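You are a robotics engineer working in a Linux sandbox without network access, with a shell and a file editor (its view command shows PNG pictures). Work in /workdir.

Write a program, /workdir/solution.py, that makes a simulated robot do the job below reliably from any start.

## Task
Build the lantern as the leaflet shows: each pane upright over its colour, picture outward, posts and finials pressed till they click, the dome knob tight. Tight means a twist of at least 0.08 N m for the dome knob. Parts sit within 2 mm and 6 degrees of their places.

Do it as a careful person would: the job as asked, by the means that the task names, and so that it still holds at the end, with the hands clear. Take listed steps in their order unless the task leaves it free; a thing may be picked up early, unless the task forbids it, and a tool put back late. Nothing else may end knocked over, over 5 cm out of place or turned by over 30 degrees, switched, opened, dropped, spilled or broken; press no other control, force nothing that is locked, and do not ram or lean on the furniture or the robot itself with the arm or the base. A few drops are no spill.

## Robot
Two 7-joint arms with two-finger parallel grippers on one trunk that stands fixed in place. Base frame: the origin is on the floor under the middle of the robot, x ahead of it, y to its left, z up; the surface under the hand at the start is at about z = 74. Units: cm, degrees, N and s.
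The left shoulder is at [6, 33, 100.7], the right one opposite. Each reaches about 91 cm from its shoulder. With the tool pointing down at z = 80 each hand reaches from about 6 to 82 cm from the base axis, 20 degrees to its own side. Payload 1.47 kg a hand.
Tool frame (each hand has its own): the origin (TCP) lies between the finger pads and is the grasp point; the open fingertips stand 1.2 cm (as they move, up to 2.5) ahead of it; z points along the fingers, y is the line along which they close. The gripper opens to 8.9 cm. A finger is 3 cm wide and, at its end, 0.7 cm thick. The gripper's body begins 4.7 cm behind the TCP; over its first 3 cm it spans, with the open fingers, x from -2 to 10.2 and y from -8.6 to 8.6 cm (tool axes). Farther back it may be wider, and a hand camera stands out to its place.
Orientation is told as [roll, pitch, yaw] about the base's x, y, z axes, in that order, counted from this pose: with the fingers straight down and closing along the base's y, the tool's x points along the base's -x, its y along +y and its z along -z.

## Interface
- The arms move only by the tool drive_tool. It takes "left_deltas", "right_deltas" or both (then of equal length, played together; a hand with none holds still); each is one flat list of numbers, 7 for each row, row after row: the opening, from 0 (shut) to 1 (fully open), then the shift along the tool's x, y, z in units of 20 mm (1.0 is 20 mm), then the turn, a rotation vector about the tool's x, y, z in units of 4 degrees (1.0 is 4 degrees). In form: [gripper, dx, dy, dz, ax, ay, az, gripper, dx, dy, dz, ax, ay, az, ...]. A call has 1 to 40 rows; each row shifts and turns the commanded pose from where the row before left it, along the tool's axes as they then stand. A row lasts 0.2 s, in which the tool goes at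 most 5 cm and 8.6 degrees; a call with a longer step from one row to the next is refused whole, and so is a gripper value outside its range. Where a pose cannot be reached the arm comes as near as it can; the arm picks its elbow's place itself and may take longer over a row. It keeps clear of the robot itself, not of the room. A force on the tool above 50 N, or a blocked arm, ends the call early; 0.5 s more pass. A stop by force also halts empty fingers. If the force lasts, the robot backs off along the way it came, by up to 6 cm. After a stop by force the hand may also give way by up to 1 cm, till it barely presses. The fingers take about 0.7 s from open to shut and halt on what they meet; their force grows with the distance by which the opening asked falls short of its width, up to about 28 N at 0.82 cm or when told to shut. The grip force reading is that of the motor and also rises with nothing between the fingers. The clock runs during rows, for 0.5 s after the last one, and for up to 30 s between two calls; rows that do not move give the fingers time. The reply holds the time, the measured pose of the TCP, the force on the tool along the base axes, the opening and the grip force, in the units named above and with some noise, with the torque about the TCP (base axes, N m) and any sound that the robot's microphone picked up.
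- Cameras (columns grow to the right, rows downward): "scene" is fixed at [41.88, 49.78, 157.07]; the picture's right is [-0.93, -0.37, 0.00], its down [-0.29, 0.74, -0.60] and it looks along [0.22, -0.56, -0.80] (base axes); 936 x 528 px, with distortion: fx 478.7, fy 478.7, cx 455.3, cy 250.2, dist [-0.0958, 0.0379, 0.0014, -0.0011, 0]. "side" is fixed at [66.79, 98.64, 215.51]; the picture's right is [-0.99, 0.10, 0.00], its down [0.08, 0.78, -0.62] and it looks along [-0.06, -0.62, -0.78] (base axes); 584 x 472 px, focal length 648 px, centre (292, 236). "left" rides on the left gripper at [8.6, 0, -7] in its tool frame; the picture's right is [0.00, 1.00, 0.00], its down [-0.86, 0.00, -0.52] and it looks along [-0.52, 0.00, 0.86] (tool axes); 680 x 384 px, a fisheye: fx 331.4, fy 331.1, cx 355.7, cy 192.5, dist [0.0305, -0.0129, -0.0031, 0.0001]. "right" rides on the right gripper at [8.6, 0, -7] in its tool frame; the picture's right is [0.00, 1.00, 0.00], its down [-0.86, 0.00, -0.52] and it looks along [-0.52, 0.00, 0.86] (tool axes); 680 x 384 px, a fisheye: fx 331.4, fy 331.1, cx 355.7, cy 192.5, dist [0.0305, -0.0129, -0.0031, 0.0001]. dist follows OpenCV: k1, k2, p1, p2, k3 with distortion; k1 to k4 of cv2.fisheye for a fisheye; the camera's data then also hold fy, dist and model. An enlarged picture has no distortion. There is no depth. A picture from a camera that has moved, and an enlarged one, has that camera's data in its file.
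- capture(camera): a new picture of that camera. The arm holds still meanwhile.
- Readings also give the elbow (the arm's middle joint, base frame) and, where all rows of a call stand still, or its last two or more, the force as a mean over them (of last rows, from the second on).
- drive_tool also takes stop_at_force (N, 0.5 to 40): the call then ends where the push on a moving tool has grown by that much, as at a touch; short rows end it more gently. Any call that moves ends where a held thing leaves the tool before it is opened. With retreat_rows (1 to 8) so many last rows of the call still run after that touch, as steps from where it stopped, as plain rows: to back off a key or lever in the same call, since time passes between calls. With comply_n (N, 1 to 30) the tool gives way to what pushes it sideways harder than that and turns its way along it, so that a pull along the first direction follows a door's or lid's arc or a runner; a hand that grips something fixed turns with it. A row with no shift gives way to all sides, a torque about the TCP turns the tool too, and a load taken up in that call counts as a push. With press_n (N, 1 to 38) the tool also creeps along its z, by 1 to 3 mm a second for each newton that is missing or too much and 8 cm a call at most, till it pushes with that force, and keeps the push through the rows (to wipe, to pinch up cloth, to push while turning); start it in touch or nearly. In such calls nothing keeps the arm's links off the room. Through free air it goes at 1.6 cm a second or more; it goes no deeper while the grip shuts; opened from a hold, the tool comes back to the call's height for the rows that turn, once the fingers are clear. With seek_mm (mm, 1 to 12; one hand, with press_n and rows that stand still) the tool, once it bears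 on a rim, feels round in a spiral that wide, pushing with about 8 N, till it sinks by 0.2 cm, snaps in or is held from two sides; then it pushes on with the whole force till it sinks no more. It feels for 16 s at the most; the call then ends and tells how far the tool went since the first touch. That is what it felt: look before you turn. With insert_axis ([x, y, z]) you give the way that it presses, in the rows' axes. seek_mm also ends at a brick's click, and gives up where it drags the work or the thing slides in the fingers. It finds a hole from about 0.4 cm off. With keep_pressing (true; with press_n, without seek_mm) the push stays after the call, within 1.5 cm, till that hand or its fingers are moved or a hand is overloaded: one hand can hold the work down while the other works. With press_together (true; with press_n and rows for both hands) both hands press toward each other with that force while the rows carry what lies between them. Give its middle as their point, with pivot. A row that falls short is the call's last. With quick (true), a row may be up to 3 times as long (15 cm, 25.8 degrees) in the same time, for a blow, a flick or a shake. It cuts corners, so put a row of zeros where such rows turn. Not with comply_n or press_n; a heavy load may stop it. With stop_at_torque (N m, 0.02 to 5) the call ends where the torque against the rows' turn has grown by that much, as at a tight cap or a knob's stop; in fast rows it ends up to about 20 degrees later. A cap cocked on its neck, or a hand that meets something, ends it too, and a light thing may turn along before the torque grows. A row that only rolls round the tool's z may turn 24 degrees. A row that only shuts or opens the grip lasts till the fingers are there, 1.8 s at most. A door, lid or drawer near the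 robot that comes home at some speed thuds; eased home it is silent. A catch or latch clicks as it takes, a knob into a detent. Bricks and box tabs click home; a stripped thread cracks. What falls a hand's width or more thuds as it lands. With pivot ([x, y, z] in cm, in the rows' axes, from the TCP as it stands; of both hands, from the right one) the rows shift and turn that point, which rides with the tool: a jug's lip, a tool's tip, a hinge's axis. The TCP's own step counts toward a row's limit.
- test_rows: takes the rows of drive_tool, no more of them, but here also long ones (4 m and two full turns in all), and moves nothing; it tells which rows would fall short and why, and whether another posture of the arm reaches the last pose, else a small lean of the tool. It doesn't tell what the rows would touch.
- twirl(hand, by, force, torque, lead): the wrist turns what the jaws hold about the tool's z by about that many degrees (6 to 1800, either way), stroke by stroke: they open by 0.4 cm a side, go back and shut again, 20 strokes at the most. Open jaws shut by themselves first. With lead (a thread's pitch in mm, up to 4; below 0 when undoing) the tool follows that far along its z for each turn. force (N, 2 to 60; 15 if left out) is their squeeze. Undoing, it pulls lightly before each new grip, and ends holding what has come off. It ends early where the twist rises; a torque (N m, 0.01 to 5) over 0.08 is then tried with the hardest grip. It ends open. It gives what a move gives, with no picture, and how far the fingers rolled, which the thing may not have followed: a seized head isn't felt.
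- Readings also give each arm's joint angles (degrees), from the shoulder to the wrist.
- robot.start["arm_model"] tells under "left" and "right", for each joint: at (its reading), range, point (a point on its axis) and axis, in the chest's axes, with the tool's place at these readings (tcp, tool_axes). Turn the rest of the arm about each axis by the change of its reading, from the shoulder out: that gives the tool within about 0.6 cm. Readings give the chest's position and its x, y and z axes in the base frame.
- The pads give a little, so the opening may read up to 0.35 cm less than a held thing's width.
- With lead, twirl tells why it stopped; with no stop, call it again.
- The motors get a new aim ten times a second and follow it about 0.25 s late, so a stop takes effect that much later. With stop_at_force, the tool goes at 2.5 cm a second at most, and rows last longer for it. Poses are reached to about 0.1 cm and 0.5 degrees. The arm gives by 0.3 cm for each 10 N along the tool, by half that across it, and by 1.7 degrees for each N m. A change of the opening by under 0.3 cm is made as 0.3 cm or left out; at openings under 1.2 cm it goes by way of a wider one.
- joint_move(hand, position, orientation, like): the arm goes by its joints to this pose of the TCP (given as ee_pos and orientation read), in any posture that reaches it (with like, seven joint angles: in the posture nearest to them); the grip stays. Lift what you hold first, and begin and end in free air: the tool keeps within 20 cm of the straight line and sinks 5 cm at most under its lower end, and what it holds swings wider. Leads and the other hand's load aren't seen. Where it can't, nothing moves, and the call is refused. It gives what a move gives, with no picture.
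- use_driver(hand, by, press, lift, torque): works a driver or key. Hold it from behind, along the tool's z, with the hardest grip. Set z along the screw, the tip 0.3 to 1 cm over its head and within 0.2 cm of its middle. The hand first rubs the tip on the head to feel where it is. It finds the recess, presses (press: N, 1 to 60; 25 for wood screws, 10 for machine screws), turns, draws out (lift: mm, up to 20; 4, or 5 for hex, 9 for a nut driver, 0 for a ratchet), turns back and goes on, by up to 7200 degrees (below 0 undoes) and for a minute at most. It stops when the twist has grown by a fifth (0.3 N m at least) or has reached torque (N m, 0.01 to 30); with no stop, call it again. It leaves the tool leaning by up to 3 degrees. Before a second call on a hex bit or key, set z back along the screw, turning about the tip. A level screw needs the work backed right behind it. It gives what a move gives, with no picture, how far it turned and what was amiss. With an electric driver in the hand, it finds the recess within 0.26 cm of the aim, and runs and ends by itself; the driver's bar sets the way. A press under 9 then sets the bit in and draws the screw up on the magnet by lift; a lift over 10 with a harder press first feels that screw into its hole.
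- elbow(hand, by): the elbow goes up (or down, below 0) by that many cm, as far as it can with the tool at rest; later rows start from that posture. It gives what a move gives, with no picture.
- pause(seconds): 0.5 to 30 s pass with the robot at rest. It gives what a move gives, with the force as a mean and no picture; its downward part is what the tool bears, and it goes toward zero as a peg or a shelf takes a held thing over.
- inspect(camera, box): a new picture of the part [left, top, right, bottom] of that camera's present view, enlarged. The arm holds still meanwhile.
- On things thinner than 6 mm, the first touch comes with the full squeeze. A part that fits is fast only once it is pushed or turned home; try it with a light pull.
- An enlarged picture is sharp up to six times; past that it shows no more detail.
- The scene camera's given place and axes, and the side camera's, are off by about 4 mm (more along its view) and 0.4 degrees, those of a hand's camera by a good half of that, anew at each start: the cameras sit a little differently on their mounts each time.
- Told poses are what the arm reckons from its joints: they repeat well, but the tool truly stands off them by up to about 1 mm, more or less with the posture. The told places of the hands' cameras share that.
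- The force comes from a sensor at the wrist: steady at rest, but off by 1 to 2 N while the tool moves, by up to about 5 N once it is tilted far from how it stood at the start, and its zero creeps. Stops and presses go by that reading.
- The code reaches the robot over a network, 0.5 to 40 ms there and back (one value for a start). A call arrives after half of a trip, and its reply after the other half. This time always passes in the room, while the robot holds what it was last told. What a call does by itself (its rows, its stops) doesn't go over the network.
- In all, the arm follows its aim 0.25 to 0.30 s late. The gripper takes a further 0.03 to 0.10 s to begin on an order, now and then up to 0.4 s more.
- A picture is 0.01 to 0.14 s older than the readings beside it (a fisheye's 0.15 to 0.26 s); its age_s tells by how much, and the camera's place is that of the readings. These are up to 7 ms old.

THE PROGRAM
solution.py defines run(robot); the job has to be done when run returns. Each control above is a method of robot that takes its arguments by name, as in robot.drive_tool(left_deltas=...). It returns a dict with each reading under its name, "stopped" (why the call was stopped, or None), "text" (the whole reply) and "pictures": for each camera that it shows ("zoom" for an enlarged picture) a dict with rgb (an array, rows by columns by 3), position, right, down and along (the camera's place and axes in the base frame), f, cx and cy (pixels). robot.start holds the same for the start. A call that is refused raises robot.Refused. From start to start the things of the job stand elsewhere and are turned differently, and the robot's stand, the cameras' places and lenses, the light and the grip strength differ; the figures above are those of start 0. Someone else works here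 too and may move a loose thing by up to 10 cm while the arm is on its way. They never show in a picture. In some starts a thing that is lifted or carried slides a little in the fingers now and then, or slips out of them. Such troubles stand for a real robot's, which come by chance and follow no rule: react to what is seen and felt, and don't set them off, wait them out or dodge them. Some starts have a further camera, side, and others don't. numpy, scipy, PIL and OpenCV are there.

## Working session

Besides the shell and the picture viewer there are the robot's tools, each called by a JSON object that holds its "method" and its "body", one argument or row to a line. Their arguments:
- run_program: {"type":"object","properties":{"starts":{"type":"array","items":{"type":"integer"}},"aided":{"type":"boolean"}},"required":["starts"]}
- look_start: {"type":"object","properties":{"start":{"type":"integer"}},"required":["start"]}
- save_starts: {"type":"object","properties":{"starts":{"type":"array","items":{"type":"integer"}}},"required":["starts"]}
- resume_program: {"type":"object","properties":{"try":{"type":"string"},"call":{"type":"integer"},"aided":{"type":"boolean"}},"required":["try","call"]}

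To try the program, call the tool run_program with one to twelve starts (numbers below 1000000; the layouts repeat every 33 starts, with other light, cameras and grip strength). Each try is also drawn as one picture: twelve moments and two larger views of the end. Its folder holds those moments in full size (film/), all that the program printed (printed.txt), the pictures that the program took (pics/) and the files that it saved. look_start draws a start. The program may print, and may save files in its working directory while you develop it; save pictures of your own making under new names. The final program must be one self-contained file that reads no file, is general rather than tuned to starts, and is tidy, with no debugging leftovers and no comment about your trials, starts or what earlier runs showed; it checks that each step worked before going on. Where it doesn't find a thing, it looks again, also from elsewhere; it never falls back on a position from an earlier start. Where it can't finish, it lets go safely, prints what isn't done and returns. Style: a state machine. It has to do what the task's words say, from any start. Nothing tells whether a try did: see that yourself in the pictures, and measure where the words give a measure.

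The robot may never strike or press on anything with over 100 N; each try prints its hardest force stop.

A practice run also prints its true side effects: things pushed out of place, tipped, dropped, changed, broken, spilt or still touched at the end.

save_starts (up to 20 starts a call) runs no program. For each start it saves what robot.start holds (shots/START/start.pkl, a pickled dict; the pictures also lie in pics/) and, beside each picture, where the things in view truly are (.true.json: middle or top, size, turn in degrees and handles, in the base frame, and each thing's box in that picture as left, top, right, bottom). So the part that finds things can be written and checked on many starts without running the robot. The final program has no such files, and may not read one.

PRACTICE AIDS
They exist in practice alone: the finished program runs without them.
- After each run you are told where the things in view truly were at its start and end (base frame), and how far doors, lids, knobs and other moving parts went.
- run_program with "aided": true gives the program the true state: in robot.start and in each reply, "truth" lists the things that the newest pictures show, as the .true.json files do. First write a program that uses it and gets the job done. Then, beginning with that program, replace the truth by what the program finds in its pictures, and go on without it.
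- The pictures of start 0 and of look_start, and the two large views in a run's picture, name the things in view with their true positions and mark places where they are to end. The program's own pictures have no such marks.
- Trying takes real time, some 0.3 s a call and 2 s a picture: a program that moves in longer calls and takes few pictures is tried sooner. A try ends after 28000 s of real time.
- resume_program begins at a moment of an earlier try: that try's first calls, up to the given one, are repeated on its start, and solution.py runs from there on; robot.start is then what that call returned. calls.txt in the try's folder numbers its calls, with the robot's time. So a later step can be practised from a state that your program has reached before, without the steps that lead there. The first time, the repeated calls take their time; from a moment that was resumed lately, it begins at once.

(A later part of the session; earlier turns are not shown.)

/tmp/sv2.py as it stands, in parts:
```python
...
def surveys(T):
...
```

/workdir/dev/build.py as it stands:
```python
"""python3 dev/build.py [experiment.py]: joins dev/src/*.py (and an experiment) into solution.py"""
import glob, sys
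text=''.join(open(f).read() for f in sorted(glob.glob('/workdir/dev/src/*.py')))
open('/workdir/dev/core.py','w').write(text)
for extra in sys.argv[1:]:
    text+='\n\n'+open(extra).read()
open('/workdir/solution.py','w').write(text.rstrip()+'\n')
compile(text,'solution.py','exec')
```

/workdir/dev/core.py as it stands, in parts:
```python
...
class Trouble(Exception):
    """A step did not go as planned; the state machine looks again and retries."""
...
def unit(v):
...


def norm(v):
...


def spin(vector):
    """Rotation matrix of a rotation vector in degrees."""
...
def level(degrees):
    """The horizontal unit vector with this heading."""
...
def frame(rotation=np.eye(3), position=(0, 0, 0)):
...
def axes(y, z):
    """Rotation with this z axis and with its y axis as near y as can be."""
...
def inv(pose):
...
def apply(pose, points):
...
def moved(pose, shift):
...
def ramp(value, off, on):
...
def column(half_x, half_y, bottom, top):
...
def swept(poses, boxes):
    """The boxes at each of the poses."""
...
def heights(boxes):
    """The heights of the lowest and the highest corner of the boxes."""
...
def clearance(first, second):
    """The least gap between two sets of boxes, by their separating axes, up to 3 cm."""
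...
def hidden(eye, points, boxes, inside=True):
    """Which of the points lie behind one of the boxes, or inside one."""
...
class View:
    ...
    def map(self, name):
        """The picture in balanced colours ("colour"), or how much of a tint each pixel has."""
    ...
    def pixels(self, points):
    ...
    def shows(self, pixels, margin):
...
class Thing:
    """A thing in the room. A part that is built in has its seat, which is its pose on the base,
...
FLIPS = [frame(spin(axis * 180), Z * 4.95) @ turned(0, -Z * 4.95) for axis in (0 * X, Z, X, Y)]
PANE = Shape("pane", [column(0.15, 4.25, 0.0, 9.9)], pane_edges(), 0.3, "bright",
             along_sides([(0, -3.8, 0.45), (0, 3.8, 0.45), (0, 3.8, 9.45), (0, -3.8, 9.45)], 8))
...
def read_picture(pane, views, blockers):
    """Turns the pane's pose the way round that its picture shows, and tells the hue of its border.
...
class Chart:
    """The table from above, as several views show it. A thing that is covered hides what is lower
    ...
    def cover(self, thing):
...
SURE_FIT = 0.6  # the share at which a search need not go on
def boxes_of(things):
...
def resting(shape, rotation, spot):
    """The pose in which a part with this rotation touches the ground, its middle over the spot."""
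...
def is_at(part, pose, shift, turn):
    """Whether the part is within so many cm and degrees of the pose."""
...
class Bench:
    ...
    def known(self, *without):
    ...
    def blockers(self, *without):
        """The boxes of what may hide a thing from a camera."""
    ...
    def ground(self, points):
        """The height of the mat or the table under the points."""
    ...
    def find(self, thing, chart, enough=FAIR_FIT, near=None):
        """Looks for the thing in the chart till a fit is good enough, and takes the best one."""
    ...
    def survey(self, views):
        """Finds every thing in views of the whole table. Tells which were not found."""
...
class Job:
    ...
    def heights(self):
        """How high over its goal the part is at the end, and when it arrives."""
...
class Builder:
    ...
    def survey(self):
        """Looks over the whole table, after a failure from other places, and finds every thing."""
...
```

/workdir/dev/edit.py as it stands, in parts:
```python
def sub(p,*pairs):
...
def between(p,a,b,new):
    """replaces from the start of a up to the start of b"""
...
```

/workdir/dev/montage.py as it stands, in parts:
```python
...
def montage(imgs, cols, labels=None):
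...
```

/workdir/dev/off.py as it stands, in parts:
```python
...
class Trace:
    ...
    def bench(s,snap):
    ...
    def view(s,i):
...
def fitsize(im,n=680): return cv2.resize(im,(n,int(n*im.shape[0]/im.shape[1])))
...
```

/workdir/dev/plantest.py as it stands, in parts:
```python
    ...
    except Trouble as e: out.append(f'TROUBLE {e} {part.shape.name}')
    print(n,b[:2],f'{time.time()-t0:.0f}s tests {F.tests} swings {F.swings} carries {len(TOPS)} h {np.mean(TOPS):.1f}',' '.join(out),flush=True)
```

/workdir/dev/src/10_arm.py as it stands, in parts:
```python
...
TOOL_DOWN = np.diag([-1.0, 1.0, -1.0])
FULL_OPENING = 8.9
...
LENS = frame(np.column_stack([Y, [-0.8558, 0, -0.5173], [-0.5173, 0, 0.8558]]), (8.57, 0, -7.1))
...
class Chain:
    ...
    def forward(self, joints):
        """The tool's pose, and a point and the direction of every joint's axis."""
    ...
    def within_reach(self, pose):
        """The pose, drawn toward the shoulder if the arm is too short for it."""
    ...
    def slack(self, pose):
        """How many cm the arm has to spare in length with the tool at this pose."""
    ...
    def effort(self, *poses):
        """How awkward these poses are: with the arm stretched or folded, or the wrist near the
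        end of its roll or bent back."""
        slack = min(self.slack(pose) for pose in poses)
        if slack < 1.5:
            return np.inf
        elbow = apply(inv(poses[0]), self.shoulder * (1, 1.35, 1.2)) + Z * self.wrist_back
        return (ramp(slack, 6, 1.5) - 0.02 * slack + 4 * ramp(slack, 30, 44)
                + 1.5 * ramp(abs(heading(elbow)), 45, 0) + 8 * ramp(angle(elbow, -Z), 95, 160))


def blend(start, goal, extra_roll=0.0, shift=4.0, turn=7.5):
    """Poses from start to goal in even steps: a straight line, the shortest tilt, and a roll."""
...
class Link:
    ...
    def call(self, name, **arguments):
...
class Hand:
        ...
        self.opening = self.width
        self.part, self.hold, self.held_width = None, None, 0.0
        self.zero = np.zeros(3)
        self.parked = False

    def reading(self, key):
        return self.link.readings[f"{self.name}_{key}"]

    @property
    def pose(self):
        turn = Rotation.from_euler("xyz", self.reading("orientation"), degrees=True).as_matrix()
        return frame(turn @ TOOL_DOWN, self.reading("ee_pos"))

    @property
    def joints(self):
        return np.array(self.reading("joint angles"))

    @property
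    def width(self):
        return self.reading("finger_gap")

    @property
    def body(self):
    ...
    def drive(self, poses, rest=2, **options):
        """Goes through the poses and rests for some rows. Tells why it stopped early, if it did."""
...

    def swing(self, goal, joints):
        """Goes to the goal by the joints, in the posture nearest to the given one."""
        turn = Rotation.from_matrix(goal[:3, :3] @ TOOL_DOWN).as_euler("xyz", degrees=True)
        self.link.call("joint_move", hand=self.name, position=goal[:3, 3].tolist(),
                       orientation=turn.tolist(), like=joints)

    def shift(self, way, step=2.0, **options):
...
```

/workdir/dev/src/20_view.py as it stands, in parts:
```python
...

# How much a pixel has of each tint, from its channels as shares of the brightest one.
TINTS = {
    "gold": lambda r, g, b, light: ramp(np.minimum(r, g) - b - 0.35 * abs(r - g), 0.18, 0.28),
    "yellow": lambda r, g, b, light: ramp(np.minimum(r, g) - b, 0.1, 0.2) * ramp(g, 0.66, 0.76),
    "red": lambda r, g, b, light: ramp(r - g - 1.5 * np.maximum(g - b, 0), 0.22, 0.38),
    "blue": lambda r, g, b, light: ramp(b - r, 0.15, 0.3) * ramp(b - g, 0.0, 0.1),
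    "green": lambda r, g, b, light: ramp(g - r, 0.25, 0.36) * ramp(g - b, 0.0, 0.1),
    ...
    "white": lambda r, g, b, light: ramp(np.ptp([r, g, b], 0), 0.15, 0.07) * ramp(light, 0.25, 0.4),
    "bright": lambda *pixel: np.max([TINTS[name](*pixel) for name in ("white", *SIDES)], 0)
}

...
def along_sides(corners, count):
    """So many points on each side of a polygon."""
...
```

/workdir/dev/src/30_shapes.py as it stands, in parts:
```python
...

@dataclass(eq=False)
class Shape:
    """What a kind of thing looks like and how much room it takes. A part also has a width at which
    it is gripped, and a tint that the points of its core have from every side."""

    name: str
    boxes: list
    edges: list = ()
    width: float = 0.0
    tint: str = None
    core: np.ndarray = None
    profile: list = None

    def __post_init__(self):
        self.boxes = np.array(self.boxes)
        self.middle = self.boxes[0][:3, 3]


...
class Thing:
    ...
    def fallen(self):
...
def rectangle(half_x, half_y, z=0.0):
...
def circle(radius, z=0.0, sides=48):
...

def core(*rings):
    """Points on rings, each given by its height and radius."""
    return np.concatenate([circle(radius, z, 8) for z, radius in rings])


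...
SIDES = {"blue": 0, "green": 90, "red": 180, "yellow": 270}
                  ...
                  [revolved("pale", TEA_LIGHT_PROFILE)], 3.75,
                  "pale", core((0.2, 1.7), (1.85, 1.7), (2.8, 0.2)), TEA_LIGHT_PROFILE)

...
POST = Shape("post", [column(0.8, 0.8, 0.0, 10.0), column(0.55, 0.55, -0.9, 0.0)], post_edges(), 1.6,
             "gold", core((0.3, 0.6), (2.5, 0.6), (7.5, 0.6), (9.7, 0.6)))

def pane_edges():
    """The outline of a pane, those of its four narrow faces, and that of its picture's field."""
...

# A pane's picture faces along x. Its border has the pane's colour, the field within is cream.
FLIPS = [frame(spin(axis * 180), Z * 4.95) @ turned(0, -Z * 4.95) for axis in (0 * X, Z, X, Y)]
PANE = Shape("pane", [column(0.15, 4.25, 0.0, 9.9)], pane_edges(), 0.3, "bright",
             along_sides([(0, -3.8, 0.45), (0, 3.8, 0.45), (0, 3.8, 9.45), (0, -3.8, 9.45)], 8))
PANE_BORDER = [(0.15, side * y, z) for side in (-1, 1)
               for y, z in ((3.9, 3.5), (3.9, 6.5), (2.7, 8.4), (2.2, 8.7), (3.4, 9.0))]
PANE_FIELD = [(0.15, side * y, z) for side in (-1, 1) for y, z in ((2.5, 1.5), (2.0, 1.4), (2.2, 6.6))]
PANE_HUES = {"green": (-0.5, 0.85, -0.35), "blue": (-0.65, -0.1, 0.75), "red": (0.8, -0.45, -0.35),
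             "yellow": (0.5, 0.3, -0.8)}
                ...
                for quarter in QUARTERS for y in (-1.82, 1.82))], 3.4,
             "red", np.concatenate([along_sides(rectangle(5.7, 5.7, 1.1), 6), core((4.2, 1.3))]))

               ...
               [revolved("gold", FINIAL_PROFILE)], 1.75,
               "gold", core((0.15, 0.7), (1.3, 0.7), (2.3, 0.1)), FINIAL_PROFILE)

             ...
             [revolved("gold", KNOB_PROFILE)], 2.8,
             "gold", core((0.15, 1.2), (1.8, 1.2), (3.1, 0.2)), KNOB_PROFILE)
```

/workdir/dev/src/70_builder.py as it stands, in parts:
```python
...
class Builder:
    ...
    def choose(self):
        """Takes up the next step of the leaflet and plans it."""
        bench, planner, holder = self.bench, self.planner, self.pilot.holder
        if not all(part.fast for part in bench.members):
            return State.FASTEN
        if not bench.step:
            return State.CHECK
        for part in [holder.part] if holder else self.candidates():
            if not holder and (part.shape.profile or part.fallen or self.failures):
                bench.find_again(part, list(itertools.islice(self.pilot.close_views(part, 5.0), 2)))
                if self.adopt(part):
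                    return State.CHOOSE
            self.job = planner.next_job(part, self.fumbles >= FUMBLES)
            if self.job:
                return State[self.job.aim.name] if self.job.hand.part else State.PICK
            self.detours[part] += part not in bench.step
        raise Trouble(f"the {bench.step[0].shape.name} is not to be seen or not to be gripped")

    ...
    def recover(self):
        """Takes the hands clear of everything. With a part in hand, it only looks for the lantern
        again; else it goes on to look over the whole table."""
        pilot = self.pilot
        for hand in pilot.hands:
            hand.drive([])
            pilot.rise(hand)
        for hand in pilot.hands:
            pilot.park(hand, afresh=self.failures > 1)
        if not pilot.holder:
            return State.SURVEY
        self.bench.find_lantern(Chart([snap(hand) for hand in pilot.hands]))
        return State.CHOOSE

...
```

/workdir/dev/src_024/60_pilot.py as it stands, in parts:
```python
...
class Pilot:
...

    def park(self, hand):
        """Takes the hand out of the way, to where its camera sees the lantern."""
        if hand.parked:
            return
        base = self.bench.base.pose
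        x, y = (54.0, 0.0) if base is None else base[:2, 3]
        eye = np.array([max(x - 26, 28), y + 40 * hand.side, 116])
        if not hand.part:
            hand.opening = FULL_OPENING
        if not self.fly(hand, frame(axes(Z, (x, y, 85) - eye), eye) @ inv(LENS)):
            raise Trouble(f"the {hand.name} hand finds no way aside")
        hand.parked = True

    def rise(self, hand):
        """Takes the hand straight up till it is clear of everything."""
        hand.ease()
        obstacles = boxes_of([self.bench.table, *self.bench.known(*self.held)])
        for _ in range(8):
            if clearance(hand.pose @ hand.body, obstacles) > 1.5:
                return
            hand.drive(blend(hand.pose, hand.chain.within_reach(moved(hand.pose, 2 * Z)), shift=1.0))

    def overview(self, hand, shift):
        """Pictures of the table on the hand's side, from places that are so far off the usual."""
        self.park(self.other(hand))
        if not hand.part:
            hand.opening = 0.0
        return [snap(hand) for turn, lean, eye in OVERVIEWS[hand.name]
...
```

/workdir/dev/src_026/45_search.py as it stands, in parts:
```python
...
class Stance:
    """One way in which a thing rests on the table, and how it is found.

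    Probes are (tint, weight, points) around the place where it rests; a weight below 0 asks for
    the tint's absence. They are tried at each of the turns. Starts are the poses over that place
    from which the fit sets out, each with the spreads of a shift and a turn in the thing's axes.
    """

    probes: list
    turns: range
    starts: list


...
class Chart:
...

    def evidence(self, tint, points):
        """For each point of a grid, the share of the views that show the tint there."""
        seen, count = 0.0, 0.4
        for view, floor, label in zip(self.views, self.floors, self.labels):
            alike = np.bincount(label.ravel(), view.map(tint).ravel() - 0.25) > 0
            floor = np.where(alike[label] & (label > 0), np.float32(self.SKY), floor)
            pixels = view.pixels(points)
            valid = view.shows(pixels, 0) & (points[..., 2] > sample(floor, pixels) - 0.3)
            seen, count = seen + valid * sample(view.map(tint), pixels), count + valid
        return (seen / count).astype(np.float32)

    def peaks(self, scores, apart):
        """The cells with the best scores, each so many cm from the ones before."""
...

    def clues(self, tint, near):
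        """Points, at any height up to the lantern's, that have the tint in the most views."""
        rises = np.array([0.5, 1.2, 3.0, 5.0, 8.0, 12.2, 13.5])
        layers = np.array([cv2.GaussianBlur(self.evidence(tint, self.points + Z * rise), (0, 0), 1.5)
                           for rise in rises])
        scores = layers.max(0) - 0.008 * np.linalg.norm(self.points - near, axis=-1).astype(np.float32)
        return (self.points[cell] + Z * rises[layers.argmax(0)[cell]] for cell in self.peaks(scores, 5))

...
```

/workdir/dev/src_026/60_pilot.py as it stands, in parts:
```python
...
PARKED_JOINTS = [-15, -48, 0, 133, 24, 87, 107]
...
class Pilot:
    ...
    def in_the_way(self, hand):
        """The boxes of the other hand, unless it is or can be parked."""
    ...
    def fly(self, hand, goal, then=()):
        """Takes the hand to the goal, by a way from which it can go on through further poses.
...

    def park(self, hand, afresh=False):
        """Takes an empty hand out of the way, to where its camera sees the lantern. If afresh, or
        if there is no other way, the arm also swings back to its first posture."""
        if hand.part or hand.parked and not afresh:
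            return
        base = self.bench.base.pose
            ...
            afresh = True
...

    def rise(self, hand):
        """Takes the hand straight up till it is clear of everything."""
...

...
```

```bash
cd /workdir && python3 - <<'E'
import sys; sys.path.insert(0,'dev')
from edit import *
sub('10_arm.py','''    def swing(self, goal, joints):
        """Goes to the goal by the joints, in the posture nearest to the given one."""
        turn = Rotation.from_matrix(goal[:3, :3] @ TOOL_DOWN).as_euler("xyz", degrees=True)
        self.link.call("joint_move", hand=self.name, position=goal[:3, 3].tolist(),
                       orientation=turn.tolist(), like=joints)
''','''    def swing(self, postures):
        """Goes by the joints through these postures."""
        for joints in postures:
            goal = self.chain.forward(joints)[0]
            turn = Rotation.from_matrix(goal[:3, :3] @ TOOL_DOWN).as_euler("xyz", degrees=True)
            self.link.call("joint_move", hand=self.name, position=goal[:3, 3].tolist(),
                           orientation=turn.tolist(), like=joints.tolist())
''',
'''        slack = min(self.slack(pose) for pose in poses)
        if slack < 1.5:
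            return np.inf
''','''        slack, *_, folded = sorted(self.slack(pose) for pose in poses * 2)
        if slack < 1.5 or folded > 43:
            return np.inf
''','4 * ramp(slack, 30, 44)','5 * ramp(folded, 31, 43)')
between('60_pilot.py','    def park(self, hand, afresh=False):','    def rise(self, hand):','''    def park(self, hand):
        """Takes an empty hand out of the way, to where its camera sees the lantern."""
        if hand.part or hand.parked:
            return
        base = self.bench.base.pose
        x, y = (54.0, 0.0) if base is None else base[:2, 3]
        eye = np.array([max(x - 26, 28), y + 40 * hand.side, 116])
        goal = frame(axes(Z, (x, y, 85) - eye), eye) @ inv(LENS)
        hand.opening = FULL_OPENING
        if not self.fly(hand, goal) or np.abs(hand.joints - PARKED_JOINTS).max() > 70:
            self.unwind(hand)
            if not self.fly(hand, goal):
                raise Trouble(f"the {hand.name} hand finds no way aside")
        hand.parked = True

    def unwind(self, hand):
        """Takes the hand up till the arm has room to swing back to its usual posture, and does so."""
        obstacles = np.concatenate([boxes_of(self.bench.known()), self.in_the_way(hand)])
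        for _ in range(8):
            postures = np.linspace(hand.joints, PARKED_JOINTS, 25)
            boxes = swept([hand.chain.forward(joints)[0] for joints in postures], hand.body)
            if heights(boxes)[0] > self.bench.mat_top + 12 and clearance(boxes, obstacles) > 2.9:
                return hand.swing(postures[6::6])
            hand.drive(blend(hand.pose, hand.chain.within_reach(moved(hand.pose, 5 * Z))))
        raise Trouble(f"the {hand.name} arm has no room to unwind")

''')
sub('70_builder.py','''        for hand in pilot.hands:
            pilot.park(hand, afresh=self.failures > 1)
''','''        for hand in pilot.hands:
            pilot.park(hand)
''','''        bench, planner, holder = self.bench, self.planner, self.pilot.holder
        if not all(part.fast''','''        bench, planner, holder = self.bench, self.planner, self.pilot.holder
        for hand in self.pilot.hands:
            if hand.bent_back:
                self.pilot.park(hand)
        if not all(part.fast''')
sub('10_arm.py','''    @property
    def width(self):''','''    @property
    def bent_back(self):
        """Whether the wrist is bent the unusual way, from which rows tend to wind the arm up."""
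        return self.joints[5] < 0

    @property
    def width(self):''')
E
cat dev/edit.py; for s in 404 409 411; do echo == $s; grep -n "DROP\|TROUBLE\|survey missing" runs/027_start$s/keep/log.txt | cut -c1-150 | tail -12; done
```

```text
def sub(p,*pairs):
    p=p if '/' in p else '/workdir/dev/src/'+p
    s=open(p).read()
    for a,b in zip(pairs[::2],pairs[1::2]):
        assert s.count(a)==1,(p,a,s.count(a)); s=s.replace(a,b)
    open(p,'w').write(s)
def between(p,a,b,new):
    """replaces from the start of a up to the start of b"""
    p=p if '/' in p else '/workdir/dev/src/'+p
    s=open(p).read(); assert s.count(a)==1,(a,s.count(a)); i=s.index(a); j=len(s) if b is None else s.index(b,i)
    open(p,'w').write(s[:i]+new+s[j:])
== 404
189: 230  406.1 !! TROUBLE the post slipped out of the fingers
239: 260  452.9    survey missing [] 6s
408: 482  784.3 DROP pane row 23/32 [ 4.8  3.2 20.5]
409: 483  785.6 !! TROUBLE the pane slipped out of the fingers
458: 513  836.0    survey missing ['pane'] 9s
460: 513  836.0 !! TROUBLE the pane is not to be seen
510: 543  908.7    survey missing ['pane'] 10s
513: 543  908.7 !! TROUBLE the pane is not to be seen or not to be gripped
563: 573  973.3    survey missing ['pane'] 13s
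566: 573  973.3 !! TROUBLE the pane is not to be seen or not to be gripped
616: 603 1038.7    survey missing ['pane'] 10s
619: 603 1038.7 !! TROUBLE the pane is not to be seen or not to be gripped
== 409
57:  57  113.7    survey missing [] 71s
286: 386  621.6 DROP pane row 13/20 [-2.6  7.4 20.4]
287: 387  623.0 !! TROUBLE the pane slipped out of the fingers
338: 419  688.5    survey missing ['pane'] 11s
340: 419  688.5 !! TROUBLE the pane is not to be seen
391: 450  765.6    survey missing ['pane'] 8s
394: 450  765.6 !! TROUBLE the pane is not to be seen or not to be gripped
445: 484  835.2    survey missing ['pane'] 8s
448: 484  835.2 !! TROUBLE the pane is not to be seen or not to be gripped
499: 515  907.3    survey missing ['pane'] 9s
502: 515  907.3 !! TROUBLE the pane is not to be seen or not to be gripped
== 411
197: 199  375.8 !! TROUBLE the finial is not where it was
245: 231  437.2    survey missing [] 5s
444: 507  867.4 DROP pane row 17/20 [-0.   4.8 20.4]
445: 508  868.7 !! TROUBLE the pane slipped out of the fingers
495: 540  935.0    survey missing ['pane'] 10s
497: 540  935.0 !! TROUBLE the pane is not to be seen
548: 571 1009.4    survey missing ['pane'] 12s
551: 571 1009.4 !! TROUBLE the pane is not to be seen or not to be gripped
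602: 602 1082.5    survey missing ['pane'] 10s
605: 602 1082.5 !! TROUBLE the pane is not to be seen or not to be gripped
656: 632 1147.7    survey missing ['pane'] 11s
659: 632 1147.7 !! TROUBLE the pane is not to be seen or not to be gripped
```

```bash
cd /workdir && python3 dev/build.py dev/exp/trace.py >/dev/null; cat > /tmp/crop.py <<'E'
"""crop.py FOLDER k x y z half : crops of the k-th survey's views round a point"""
import sys; sys.path.insert(0,'/workdir/dev'); sys.path.insert(0,'/tmp')
from off import *
from sv2 import surveys
ims=[]; a=sys.argv[1:]
while a:
    T=Trace(a[0]); idx,last=surveys(T)[int(a[1])]; T.bench(idx[-1]); p=np.array(a[2:5],float); half=float(a[5]); a=a[6:]
    row=[]
    for i in idx:
        v=T.view(i); u=v.pixels(p); r=half*v.picture['f']/norm(v.eye-p); s=110/r
        row.append(cv2.warpAffine(v.picture['rgb'][:,:,::-1].copy(),np.array([[s,0,110-s*u[0]],[0,s,110-s*u[1]]]),(220,220),flags=cv2.INTER_CUBIC))
    ims+=row+[row[0]*0]*(7-len(row))
cv2.imwrite('/workdir/view/a.png',montage(ims,7))
E
python3 /tmp/crop.py runs/027_start404 -1 57.6 -8 78.4 11 runs/027_start409 -1 64.7 11.5 76.2 11 runs/027_start411 -1 65.2 -2.8 78.8 11
```

```text
(no output)
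```

View /workdir/view/a.png

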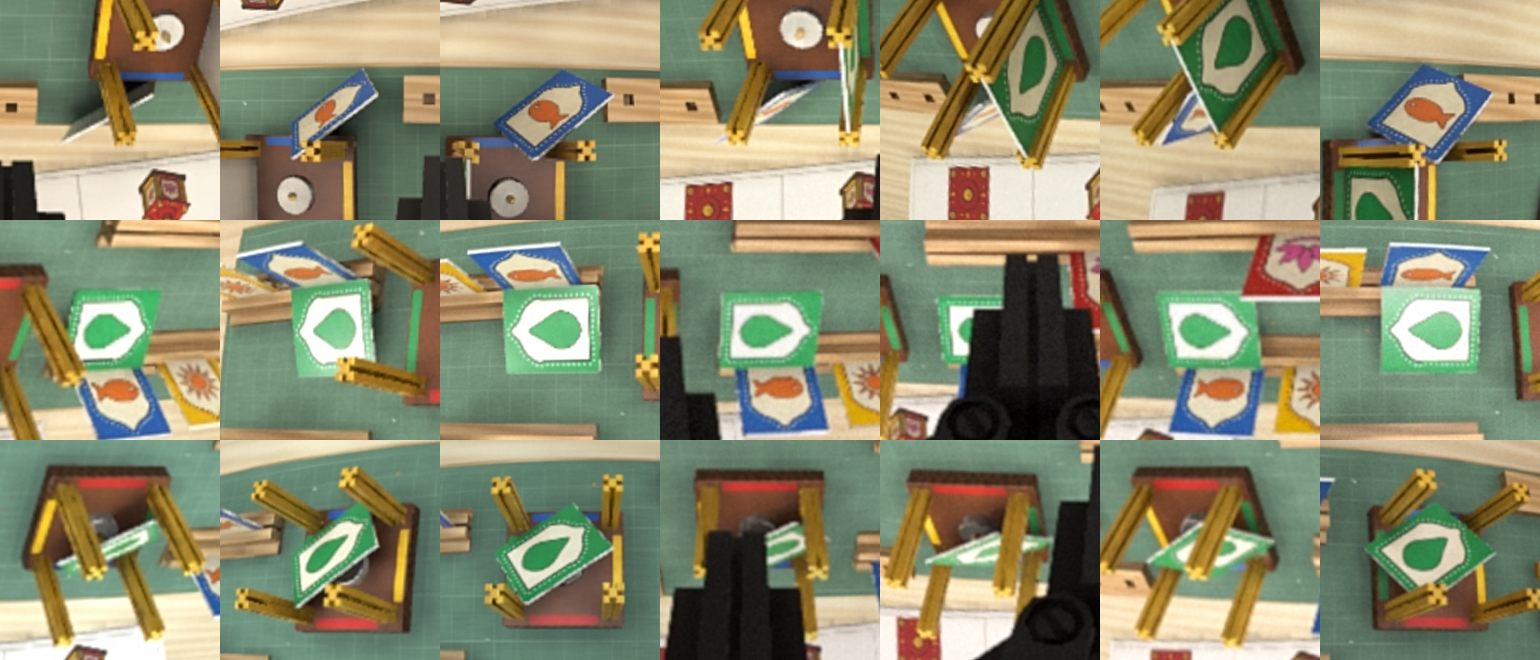

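```bash
cd /workdir && for s in 404 409 411; do python3 /tmp/sv2.py runs/027_start$s -1 2>&1 | grep -v confirm | cut -c1-140 | head -12; done; ls runs/027_start404; python3 - <<'E'
import json,glob
for s in (404,409,411):
    f=sorted(glob.glob(f'/workdir/runs/027_start{s}/pics/*.true.json'))
    print(len(f))
E
```

```text
[0, 37, 73, 80, 87, 94]
     guess mat n1 0.88 [46.5 -4.  74.3] t0 0.2s
     guess pane n8 0.27 [54.  11.8 80.6] t1 0.7s
     guess pane n1 0.39 [54.1 -4.1 81.6] t1 0.2s
     guess pane n8 0.32 [61.8 -9.3 78.7] t21 0.7s
     guess pane n8 0.28 [61.2 -6.  81.7] t14 0.7s
     guess pane n8 0.31 [61.7  7.7 79.5] t11 0.6s
     guess pane n4 0.40 [57.  -7.7 79. ] t29 0.5s
     guess pane n8 0.30 [61.9  1.5 78.2] t154 0.6s
missing ['pane'] 10s
roof [42.2, -34.8, 75.8] t0 h78 | leafle [81.3, -8.0, 87.7] t0 h8 | post r [59.0, -25.5, 75.6] t0 h-180 | pane r [54.0, 17.5, 75.4] t0 h0 | 
[0, 55, 62, 69, 76]
     guess mat n1 0.87 [61.5 -4.  74.4] t0 0.1s
     guess pane n4 0.30 [53.1 14.1 80.6] t2 0.4s
     guess pane n1 0.30 [63.2  0.9 82.2] t4 0.2s
     guess pane n4 0.32 [62.  11.8 77.6] t160 0.5s
     guess pane n4 0.29 [61.9 10.9 79. ] t14 0.5s
     guess pane n16 0.20 [68.9 12.6 99.8] t35 0.8s
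     guess pane n8 0.34 [75.9  9.7 77.8] t89 0.5s
     guess pane n8 0.39 [76.  -9.2 77.9] t93 0.5s
missing ['pane'] 9s
roof [59.5, -35.5, 75.9] t0 h2 | leafle [95.1, -11.0, 87.7] t0 h8 | post r [74.2, -25.5, 75.5] t1 h-179 | pane r [53.0, 17.5, 75.4] t2 h0 | 
[0, 18, 36, 77, 84, 91, 98]
     guess mat n1 0.85 [61.6 -4.  74.3] t0 0.1s
     guess pane n4 0.25 [52.9 11.5 80.7] t0 0.5s
     guess pane n1 0.32 [63.6  0.7 82.1] t5 0.2s
     guess pane n8 0.25 [ 61.3 -10.7  87.9] t107 0.7s
     guess pane n8 0.32 [75.9 10.3 78. ] t91 0.7s
     guess pane n8 0.35 [76.1 -8.9 77.5] t80 0.7s
     guess pane n4 0.30 [43.4 -5.3 77.4] t89 0.6s
     guess pane n8 0.28 [43.4 -6.2 77.5] t92 0.8s
missing ['pane'] 10s
roof [62.0, -30.2, 76.3] t1 h0 | leafle [97.8, -5.8, 87.6] t0 h8 | post r [74.1, -25.5, 75.6] t1 h1 | pane r [52.9, 17.5, 75.4] t3 h-0 | pan
calls.txt
film
film.png
keep
pics
printed.txt
solution.py
0
0
0
```

```bash
cd /workdir && grep -n "\.tint\|\.core" dev/src/*.py | cut -c1-150; cat > /tmp/tm.py <<'E'
import sys; sys.path.insert(0,'/workdir/dev'); sys.path.insert(0,'/tmp')
from off import *
from sv2 import surveys
ims=[]
for f,k in (('404',2),('409',3),('411',6)):
    T=Trace('runs/027_start'+f); idx,last=surveys(T)[-1]; T.bench(idx[-1]); v=T.view(idx[k])
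    bold=np.max([v.map(n) for n in ('red','green','blue')],0)
    ims+= [fitsize(v.picture['rgb'][:,:,::-1].copy(),520), fitsize((255*np.dstack([v.map('pale'),v.map('yellow'),bold])).astype(np.uint8),520), fitsize((255*np.dstack([v.map('white')]*3)).astype(np.uint8),520)]
cv2.imwrite('view/a.png',montage(ims,3))
E
python3 /tmp/tm.py
```

```text
dev/src/45_search.py:182:            return (self.evidence(shape.tint, points) * (points[..., 2] > lowest)).mean(1)
dev/src/45_search.py:185:        points_of_core = shape.core - shape.middle
dev/src/50_bench.py:223:        if shape.tint and not (shape.profile and thing.lies):
dev/src/50_bench.py:232:        parts = boxes_of(other for other in others if other.shape.tint and other is not self.host)
dev/src/50_bench.py:239:        if thing.pose is not None and shape.tint:
dev/src/50_bench.py:248:        if shape.tint and thing.seat is None:
dev/src/50_bench.py:249:            for clue in itertools.islice(chart.clues(shape.tint, self.base.middle), 5):
dev/src/50_bench.py:260:            loose = thing.shape.tint and thing.seat is None
dev/src/50_bench.py:293:            if not self.fit_loose(thing, views) or thing.shape.tint and not self.is_possible(thing):
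dev/src/70_builder.py:113:        loose = [part for part in bench.known(*bench.members) if part.shape.tint]
```

View /workdir/view/a.png

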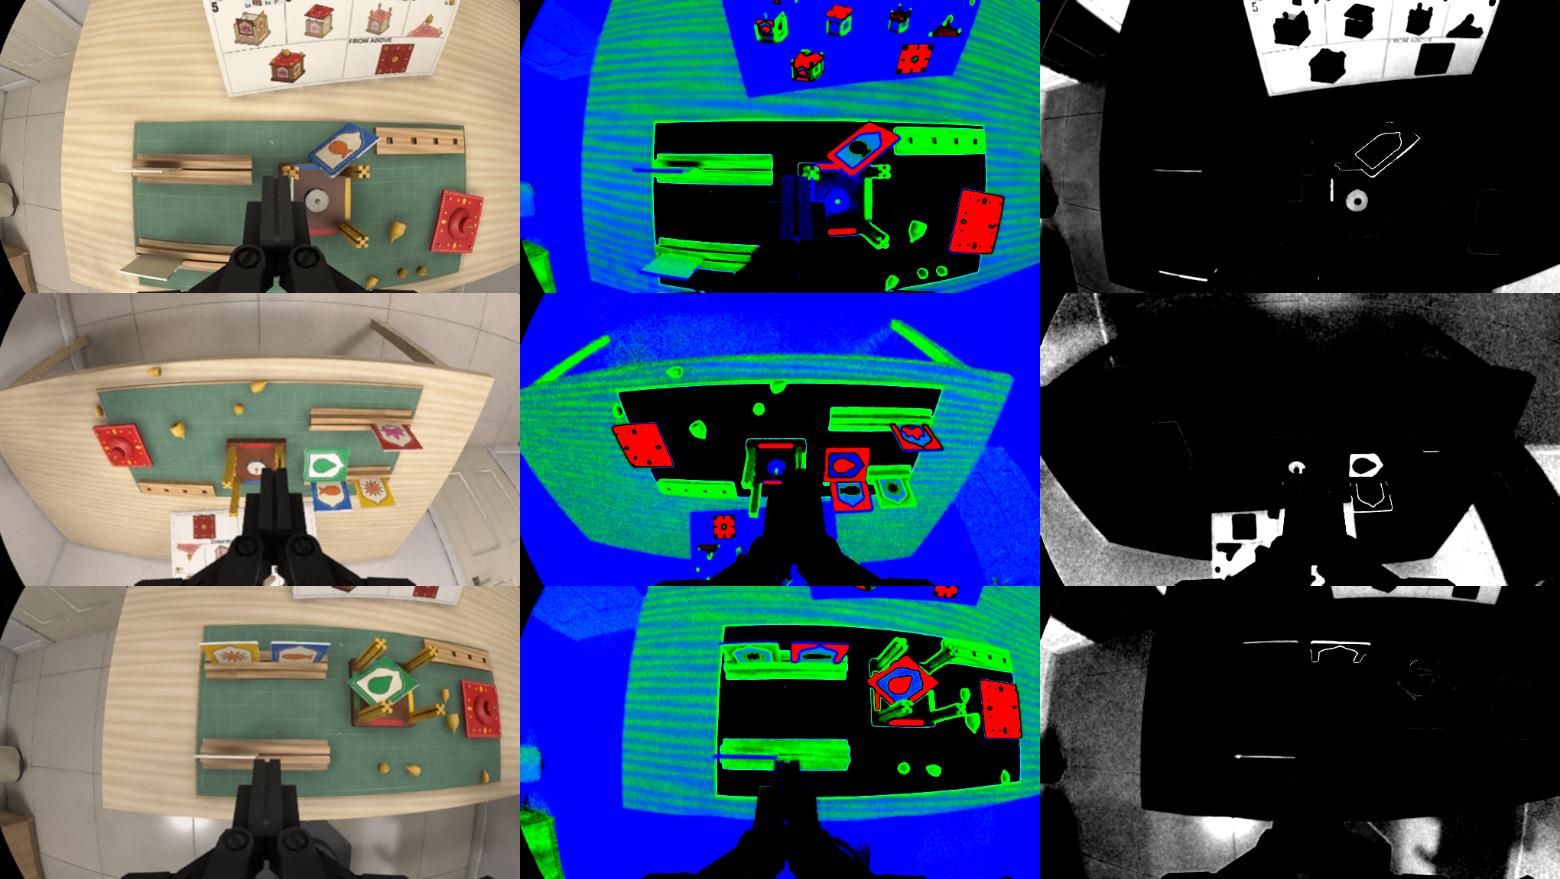

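```bash
cd /workdir && python3 - <<'E'
import sys; sys.path.insert(0,'dev')
from edit import *
sub('20_view.py','''    "bright": lambda *pixel: np.max([TINTS[name](*pixel) for name in ("white", *SIDES)], 0)
''','''    "bold": lambda *pixel: np.max([TINTS[tint](*pixel) for tint in BOLD], 0),
''','''
# How much a pixel''','''BOLD = ("gold", "red", "green", "blue")

# How much a pixel''')
sub('30_shapes.py','''    it is gripped, and a tint that the points of its core have from every side."""
''','''    it is gripped, and looks by which it is found wherever it has fallen."""
''','''    tint: str = None
    core: np.ndarray = None
''','''    looks: list = ()
''','''@dataclass(eq=False)
class Shape:''','''@dataclass
class Look:
    """The tints that a part shows to the side that it is facing or, without that, to every side.
    Probes are (tint, weight, points); a weight below 0 asks for the tint's absence."""

    probes: list
    facing: np.ndarray = None


@dataclass(eq=False)
class Shape:''','''def core(*rings):
    """Points on rings, each given by its height and radius."""
    return np.concatenate([circle(radius, z, 8) for z, radius in rings])
''','''def solid(tint, *rings):
    """The looks of a part that has this tint on rings, each given by its height and radius."""
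    return [Look([(tint, 1, np.concatenate([circle(radius, z, 8) for z, radius in rings]))])]
''','''"pale", core((0.2, 1.7), (1.85, 1.7), (2.8, 0.2)), TEA''','''solid("pale", (0.2, 1.7), (1.85, 1.7), (2.8, 0.2)), TEA''',
'''"gold", core((0.3, 0.6), (2.5''','''solid("gold", (0.3, 0.6), (2.5''',
'''"gold", core((0.15, 0.7), (1.3, 0.7), (2.3, 0.1)), FI''','''solid("gold", (0.15, 0.7), (1.3, 0.7), (2.3, 0.1)), FI''',
'''"gold", core((0.15, 1.2), (1.8, 1.2), (3.1, 0.2)), KN''','''solid("gold", (0.15, 1.2), (1.8, 1.2), (3.1, 0.2)), KN''',
'''"red", np.concatenate([along_sides(rectangle(5.7, 5.7, 1.1), 6), core((4.2, 1.3))]))''',
'''[Look([("red", 0.75, along_sides(rectangle(5.7, 5.7, 1.1), 6)),
                    ("red", 0.25, circle(1.3, 4.2, 8))])])''',
'''# A pane's picture faces along x.''','''def pane_ring(inset):
    """Points that are so far inside the outline of a pane."""
    return along_sides(np.roll(rectangle(4.25 - inset, 4.95 - inset), 1, 1) + Z * 4.95, 6)


# A pane's picture faces along x.''',
'''PANE = Shape("pane", [column(0.15, 4.25, 0.0, 9.9)], pane_edges(), 0.3, "bright",
             along_sides([(0, -3.8, 0.45), (0, 3.8, 0.45), (0, 3.8, 9.45), (0, -3.8, 9.45)], 8))
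''','',
'''PANE_HUES = {''','''PANE = Shape("pane", [column(0.15, 4.25, 0.0, 9.9)], pane_edges(), 0.3,
             [Look([("bold", 0.7, pane_ring(0.45)), ("pale", 0.3, PANE_FIELD),
                    ("bold", -0.4, pane_ring(-0.7))], X),
              Look([("pale", 0.7, pane_ring(0.5)), ("pale", 0.3, pane_ring(2.5)),
                    ("pale", -0.7, pane_ring(-0.7))], -X)])
PANE_HUES = {''')
sub('45_search.py','''    def evidence(self, tint, points):
        """For each point of a grid, the share of the views that show the tint there."""
''','''    def evidence(self, tint, points, normals=None):
        """For each point of a grid, the share of the views that show the tint there. With normals,
        only the views count that they are facing."""
''','''            seen, count = seen + valid''','''            if normals is not None:
                valid = valid * ramp((unit(view.eye - points) * normals).sum(-1), 0.1, 0.4)
            seen, count = seen + valid''',
'''    Probes are (tint, weight, points) around the place where it rests; a weight below 0 asks for
    the tint's absence. They are tried at each of the turns. Starts are the poses over that place
    from which the fit sets out, each with the spreads of a shift and a turn in the thing's axes.
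''','''    The probes lie around the place where it rests, and are tried at each of the turns. Starts are
    the poses over that place from which the fit sets out, each with the spreads of a shift and a
    turn in the thing's axes.
''')
between('45_search.py','    def clues(self, tint, near):',None,'''    def clues(self, shape, look, near):
        """Points, at any height up to the lantern's, that stand out by the look's first tint."""
        rises, layers = np.array([0.5, 1.2, 3.0, 5.0, 8.0, 12.2, 13.5]), []
        blur = 0.5 * np.median(shape.boxes[0].diagonal()[:3]) / self.CELL
        for rise in rises:
            layer = self.evidence(look.probes[0][0], self.points + Z * rise)
            layers.append(cv2.GaussianBlur(layer, (0, 0), blur)
                          - 0.7 * cv2.GaussianBlur(layer, (0, 0), 3 * blur))
        scores = np.max(layers, 0) * (1.5 - 0.015 * np.linalg.norm(self.points - near, axis=-1))
        return (self.points[cell] + Z * rises[np.argmax(layers, 0)[cell]]
                for cell in self.peaks(scores.astype(np.float32), 5))

    def hunt(self, shape, look, clue):
        """Starts for the fit of a part that lies anyhow at the clue. Random poses are bred till the
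        views agree with the look; the turned poses that do nearly as well are starts too."""
        def scores(turns, middles):
            turns, total = turns.as_matrix(), 0.0
            normals = None if look.facing is None else (turns @ look.facing)[:, None]
            for tint, weight, points in look.probes:
                points = (points - shape.middle) @ turns.swapaxes(1, 2) + middles[:, None]
                buried = (points[..., 2] < lowest) & (weight > 0)
                total = total + weight * (self.evidence(tint, points, normals) - buried).mean(1)
            return total

        dice, lowest = np.random.default_rng(0), self.points[..., 2].min() - 0.1
        size = np.linalg.norm(look.probes[0][2] - shape.middle, axis=1).max()
        turns, middles = Rotation.random(4000, dice), clue + 0.4 * size * dice.normal(size=(4000, 3))
        for spread in (*np.geomspace(0.3, 0.02, 12), 0.0):
            parents = np.repeat(np.argsort(-scores(turns, middles))[:40], 20)
            changes = spread * dice.normal(size=(len(parents), 6)) * dice.random((len(parents), 1))
            turns = Rotation.from_rotvec(2 * changes[:, 3:]) * turns[parents]
            middles = middles[parents] + size * changes[:, :3]
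        turns = turns[0] * Rotation.create_group("O")
        twins = scores(turns, middles[:1])
        return [(frame(turn, middles[0] - turn @ shape.middle), (0.3, 0.3, 0.3, *[25 / size] * 2, 12))
                for turn in turns[twins > twins.max() - 0.15].as_matrix()]
''')
import re
for f in ('50_bench.py','70_builder.py'):
    p='dev/src/'+f; s=open(p).read(); s=s.replace('''        if shape.tint and thing.seat is None:
            for clue in itertools.islice(chart.clues(shape.tint, self.base.middle), 5):
                yield chart.hunt(shape, clue)
''','''        for look in shape.looks if thing.seat is None else ():
            for clue in itertools.islice(chart.clues(shape, look, self.base.middle), 4):
                yield chart.hunt(shape, look, clue)
'''); s=s.replace('shape.tint','shape.looks'); open(p,'w').write(s)
E
python3 dev/build.py dev/exp/trace.py >/dev/null; for s in 404 409 411; do python3 /tmp/sv2.py runs/027_start$s -1 2>&1 | grep -v "confirm\|^roof" | cut -c1-140 | head -14; done
```

```text
[0, 37, 73, 80, 87, 94]
     guess mat n1 0.88 [46.5 -4.  74.3] t0 0.4s
     guess pane n8 0.27 [54.  11.8 80.6] t1 0.8s
     guess pane n1 0.39 [54.1 -4.1 81.6] t1 0.2s
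     guess pane n2 0.27 [47.1 -2.2 79.1] t58 0.5s
     guess pane n1 0.61 [57.6 -8.  78.3] t90 0.2s
missing [] 10s
[0, 55, 62, 69, 76]
     guess mat n1 0.87 [61.5 -4.  74.4] t0 0.1s
     guess pane n4 0.30 [53.1 14.1 80.6] t2 0.4s
     guess pane n1 0.30 [63.2  0.9 82.2] t4 0.1s
     guess pane n2 0.71 [64.7 11.5 76.2] t90 0.3s
missing [] 6s
[0, 18, 36, 77, 84, 91, 98]
     guess mat n1 0.85 [61.6 -4.  74.3] t0 0.2s
     guess pane n4 0.25 [52.9 11.5 80.7] t0 0.4s
     guess pane n1 0.32 [63.6  0.7 82.1] t5 0.2s
     guess pane n1 0.64 [65.2 -2.8 78.8] t90 0.2s
missing [] 6s
```

```bash
cd /workdir && cat > /tmp/syn.py <<'E'
"""pastes a pane at random resting poses into survey views and searches it"""
import sys; sys.path.insert(0,'/workdir/dev'); sys.path.insert(0,'/tmp')
from off import *
from sv2 import surveys
import core
rng=np.random.default_rng(int(sys.argv[2])); T=Trace(sys.argv[1]); idx,last=surveys(T)[-1]; B=T.bench(idx[-1])
for h in T.hands.values(): h.part=None
B.survey([T.view(i) for i in idx])
COL={'green':(40,150,70),'blue':(40,80,170),'red':(170,35,40),'yellow':(215,170,40)}
def tex(col,back):
    im=np.zeros((198,170,3),np.uint8); im[:]=(200,188,160)
    if back: return im
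    im[:]=COL[col]; f=np.array([(2.97,1.05),(2.97,6.4),(2.3,7.45),(.85,8.3),(0,9.1)]); f=np.r_[f,f[-2::-1]*(-1,1)]
    cv2.fillPoly(im,[((f+(4.25,0))*20).astype(np.int32)],(215,205,180)); cv2.ellipse(im,(85,90),(32,50),0,0,360,{'green':(40,150,70),'blue':(220,110,40),'red':(210,70,140),'yellow':(220,120,40)}[col],-1); return im
obst=boxes_of(B.known()); ok=0; ims=[]
for n in range(int(sys.argv[3])):
    while True:
        tilt=rng.choice([0,rng.uniform(5,25),rng.uniform(30,80)]); down=rng.random()<.6
        R=spin(Z*rng.uniform(0,360))@spin(level(rng.uniform(0,360))*tilt)@spin(Y*(90 if down else -90))
        p=B.base.middle+np.r_[rng.uniform(-16,16),rng.uniform(-12,24),0]; p[2]=B.ground(p[None])[0]
        pose=resting(PANE,R,p); c=clearance(pose@PANE.boxes,obst)
        if c>0 and (tilt==0 or c<0.4) and clearance(pose@PANE.boxes,B.mat.boxes)>-0.05: break
    col=rng.choice(list(COL)); views=[T.view(i) for i in idx]; shade=rng.uniform(0.55,1.15)
    yy,zz=np.meshgrid(np.arange(170)/20-4.225,np.arange(198)/20+.025); P=apply(pose,np.stack([0*yy,yy,zz],-1).reshape(-1,3))
    for v in views:
        back=(v.eye-pose[:3,3])@pose[:3,0]<0; t=tex(col,back).reshape(-1,3)*shade*(0.75+0.25*(-1 if back else 1)*pose[2,0])/v.hand.gain
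        u=np.round(v.pixels(P)).astype(int); m=v.shows(u,0)&~hidden(v.eye,P,np.concatenate([v.fingers,B.blockers()]))
        acc=np.zeros(v.picture['rgb'].shape); cnt=np.zeros(acc.shape[:2]); np.add.at(acc,(u[m,1],u[m,0]),t[m]); np.add.at(cnt,(u[m,1],u[m,0]),1)
        if not m.any(): continue
        a=cv2.GaussianBlur(np.minimum(cnt/np.median(cnt[cnt>0]),1),(0,0),.6)[...,None]; cl=cv2.GaussianBlur(acc,(0,0),.6)/(cv2.GaussianBlur(cnt,(0,0),.6)[...,None]+1e-6)
        v.picture['rgb']=np.clip(v.picture['rgb']*(1-a)+cl*a,0,255).astype(np.uint8)
    ch=Chart(views)
    for th in B.known(): ch.cover(th)
    th=Thing(PANE); sup=[]; bf=core.best_fit
    def f(*a): s=bf(*a); sup.append((round(s,2),round(norm(a[0].middle-apply(pose,PANE.middle)),1))); return s
    core.best_fit=f; t0=time.time(); r=B.find(th,ch,SURE_FIT); core.best_fit=bf
    if r: read_picture(th,views,B.blockers())
    good=r and any(is_at(th,pose@F,0.5,6) for F in FLIPS); ok+=good
    print('ok ' if good else 'BAD',col,'down' if down else 'up  ',f'tilt {tilt:.0f} shade {shade:.2f}',(apply(pose,PANE.middle)-B.base.middle).round(0),'flip ok' if r and is_at(th,pose,.5,6) else '',f'{time.time()-t0:.0f}s',sup if not good else max(sup))
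    if not good: ims+=[fitsize(views[k].picture['rgb'][:,:,::-1].copy(),500) for k in (2,3,6)]
print(ok)
if ims: cv2.imwrite('/workdir/view/a.png',montage(ims[:12],3))
E
(python3 /tmp/syn.py runs/027_start411 1 14 > /tmp/s1.txt 2>&1 &  python3 /tmp/syn.py runs/027_start404 2 14 > /tmp/s2.txt 2>&1; wait); cut -c1-230 /tmp/s1.txt /tmp/s2.txt
```

```text
ok  red up   tilt 30 shade 1.03 [-9. 11.  2.] flip ok 4s (0.73, 0.1)
ok  red down tilt 0 shade 0.59 [ -6. -11.  -1.] flip ok 22s (0.47, 0.0)
ok  green down tilt 33 shade 0.93 [ -4. -10.   1.]  7s (0.58, 0.1)
ok  blue up   tilt 0 shade 0.59 [-10.  -9.  -1.] flip ok 4s (0.76, 0.1)
ok  green up   tilt 79 shade 0.85 [-7. 24.  5.] flip ok 4s (0.62, 0.1)
ok  green down tilt 0 shade 0.68 [ -2. -12.  -1.] flip ok 16s (0.47, 0.0)
BAD blue up   tilt 70 shade 1.03 [-8. -8.  5.]  20s [(0.25, 23.8), (0.39, 0.9), (0.33, 0.5), (0.29, 29.2), (0.31, 26.1), (0.32, 29.8), (0.4, 19.4)]
ok  green up   tilt 21 shade 1.11 [12. -2.  1.] flip ok 4s (0.78, 0.1)
ok  green up   tilt 24 shade 0.72 [-16.   4.   1.] flip ok 5s (0.75, 0.1)
BAD yellow up   tilt 0 shade 0.72 [-15.  -5.  -1.]  20s [(0.25, 22.1), (0.73, 0.1), (0.73, 0.1), (0.73, 0.1), (0.73, 0.1), (0.29, 33.9), (0.31, 32.5), (0.32, 34.3), (0.4, 26.3)]
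ok  yellow down tilt 0 shade 0.84 [12.  0. -1.] flip ok 16s (0.56, 0.1)
BAD yellow down tilt 0 shade 0.88 [-15.  19.  -1.]  18s [(0.25, 8.1), (0.21, 29.5), (0.25, 22.2), (0.36, 2.9), (0.29, 35.3), (0.31, 42.4), (0.32, 35.6)]
ok  red down tilt 0 shade 0.83 [-1. 23. -1.] flip ok 10s (0.57, 0.1)
ok  blue up   tilt 0 shade 0.99 [-2. 18. -1.] flip ok 4s (0.74, 0.1)
11
BAD red down tilt 78 shade 1.02 [ 0. 20.  5.]  20s [(0.3, 5.8), (0.28, 17.6), (0.3, 21.4), (0.31, 21.1), (0.34, 47.3), (0.37, 32.8), (0.28, 23.7)]
ok  blue down tilt 9 shade 1.13 [13. 18.  0.]  17s (0.43, 0.1)
ok  red down tilt 40 shade 1.14 [11.  7.  3.]  16s (0.49, 0.0)
ok  yellow up   tilt 6 shade 0.83 [14.  3. -0.] flip ok 4s (0.73, 0.1)
ok  blue up   tilt 12 shade 0.89 [14.  7.  1.] flip ok 4s (0.75, 0.1)
ok  yellow down tilt 64 shade 0.82 [-14.  -6.   5.] flip ok 21s (0.54, 0.0)
ok  red up   tilt 24 shade 1.12 [ 9. 12.  1.] flip ok 5s (0.7, 0.1)
ok  blue up   tilt 44 shade 0.82 [ 7. 11.  4.] flip ok 9s (0.62, 0.1)
ok  yellow up   tilt 0 shade 0.79 [13. 20. -1.] flip ok 4s (0.77, 0.1)
ok  blue down tilt 17 shade 1.14 [-10.  -9.   1.]  9s (0.68, 0.0)
ok  green down tilt 0 shade 0.64 [13.  8. -1.] flip ok 16s (0.51, 0.0)
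ok  yellow up   tilt 0 shade 0.66 [ 1. 22. -1.] flip ok 4s (0.73, 0.1)
BAD green down tilt 0 shade 0.70 [ 2. 19. -1.]  19s [(0.27, 7.3), (0.28, 17.9), (0.3, 20.5), (0.18, 2.8), (0.26, 20.8), (0.34, 47.0), (0.37, 33.1)]
ok  yellow down tilt 0 shade 0.81 [-1. 19. -1.] flip ok 10s (0.59, 0.0)
12
```

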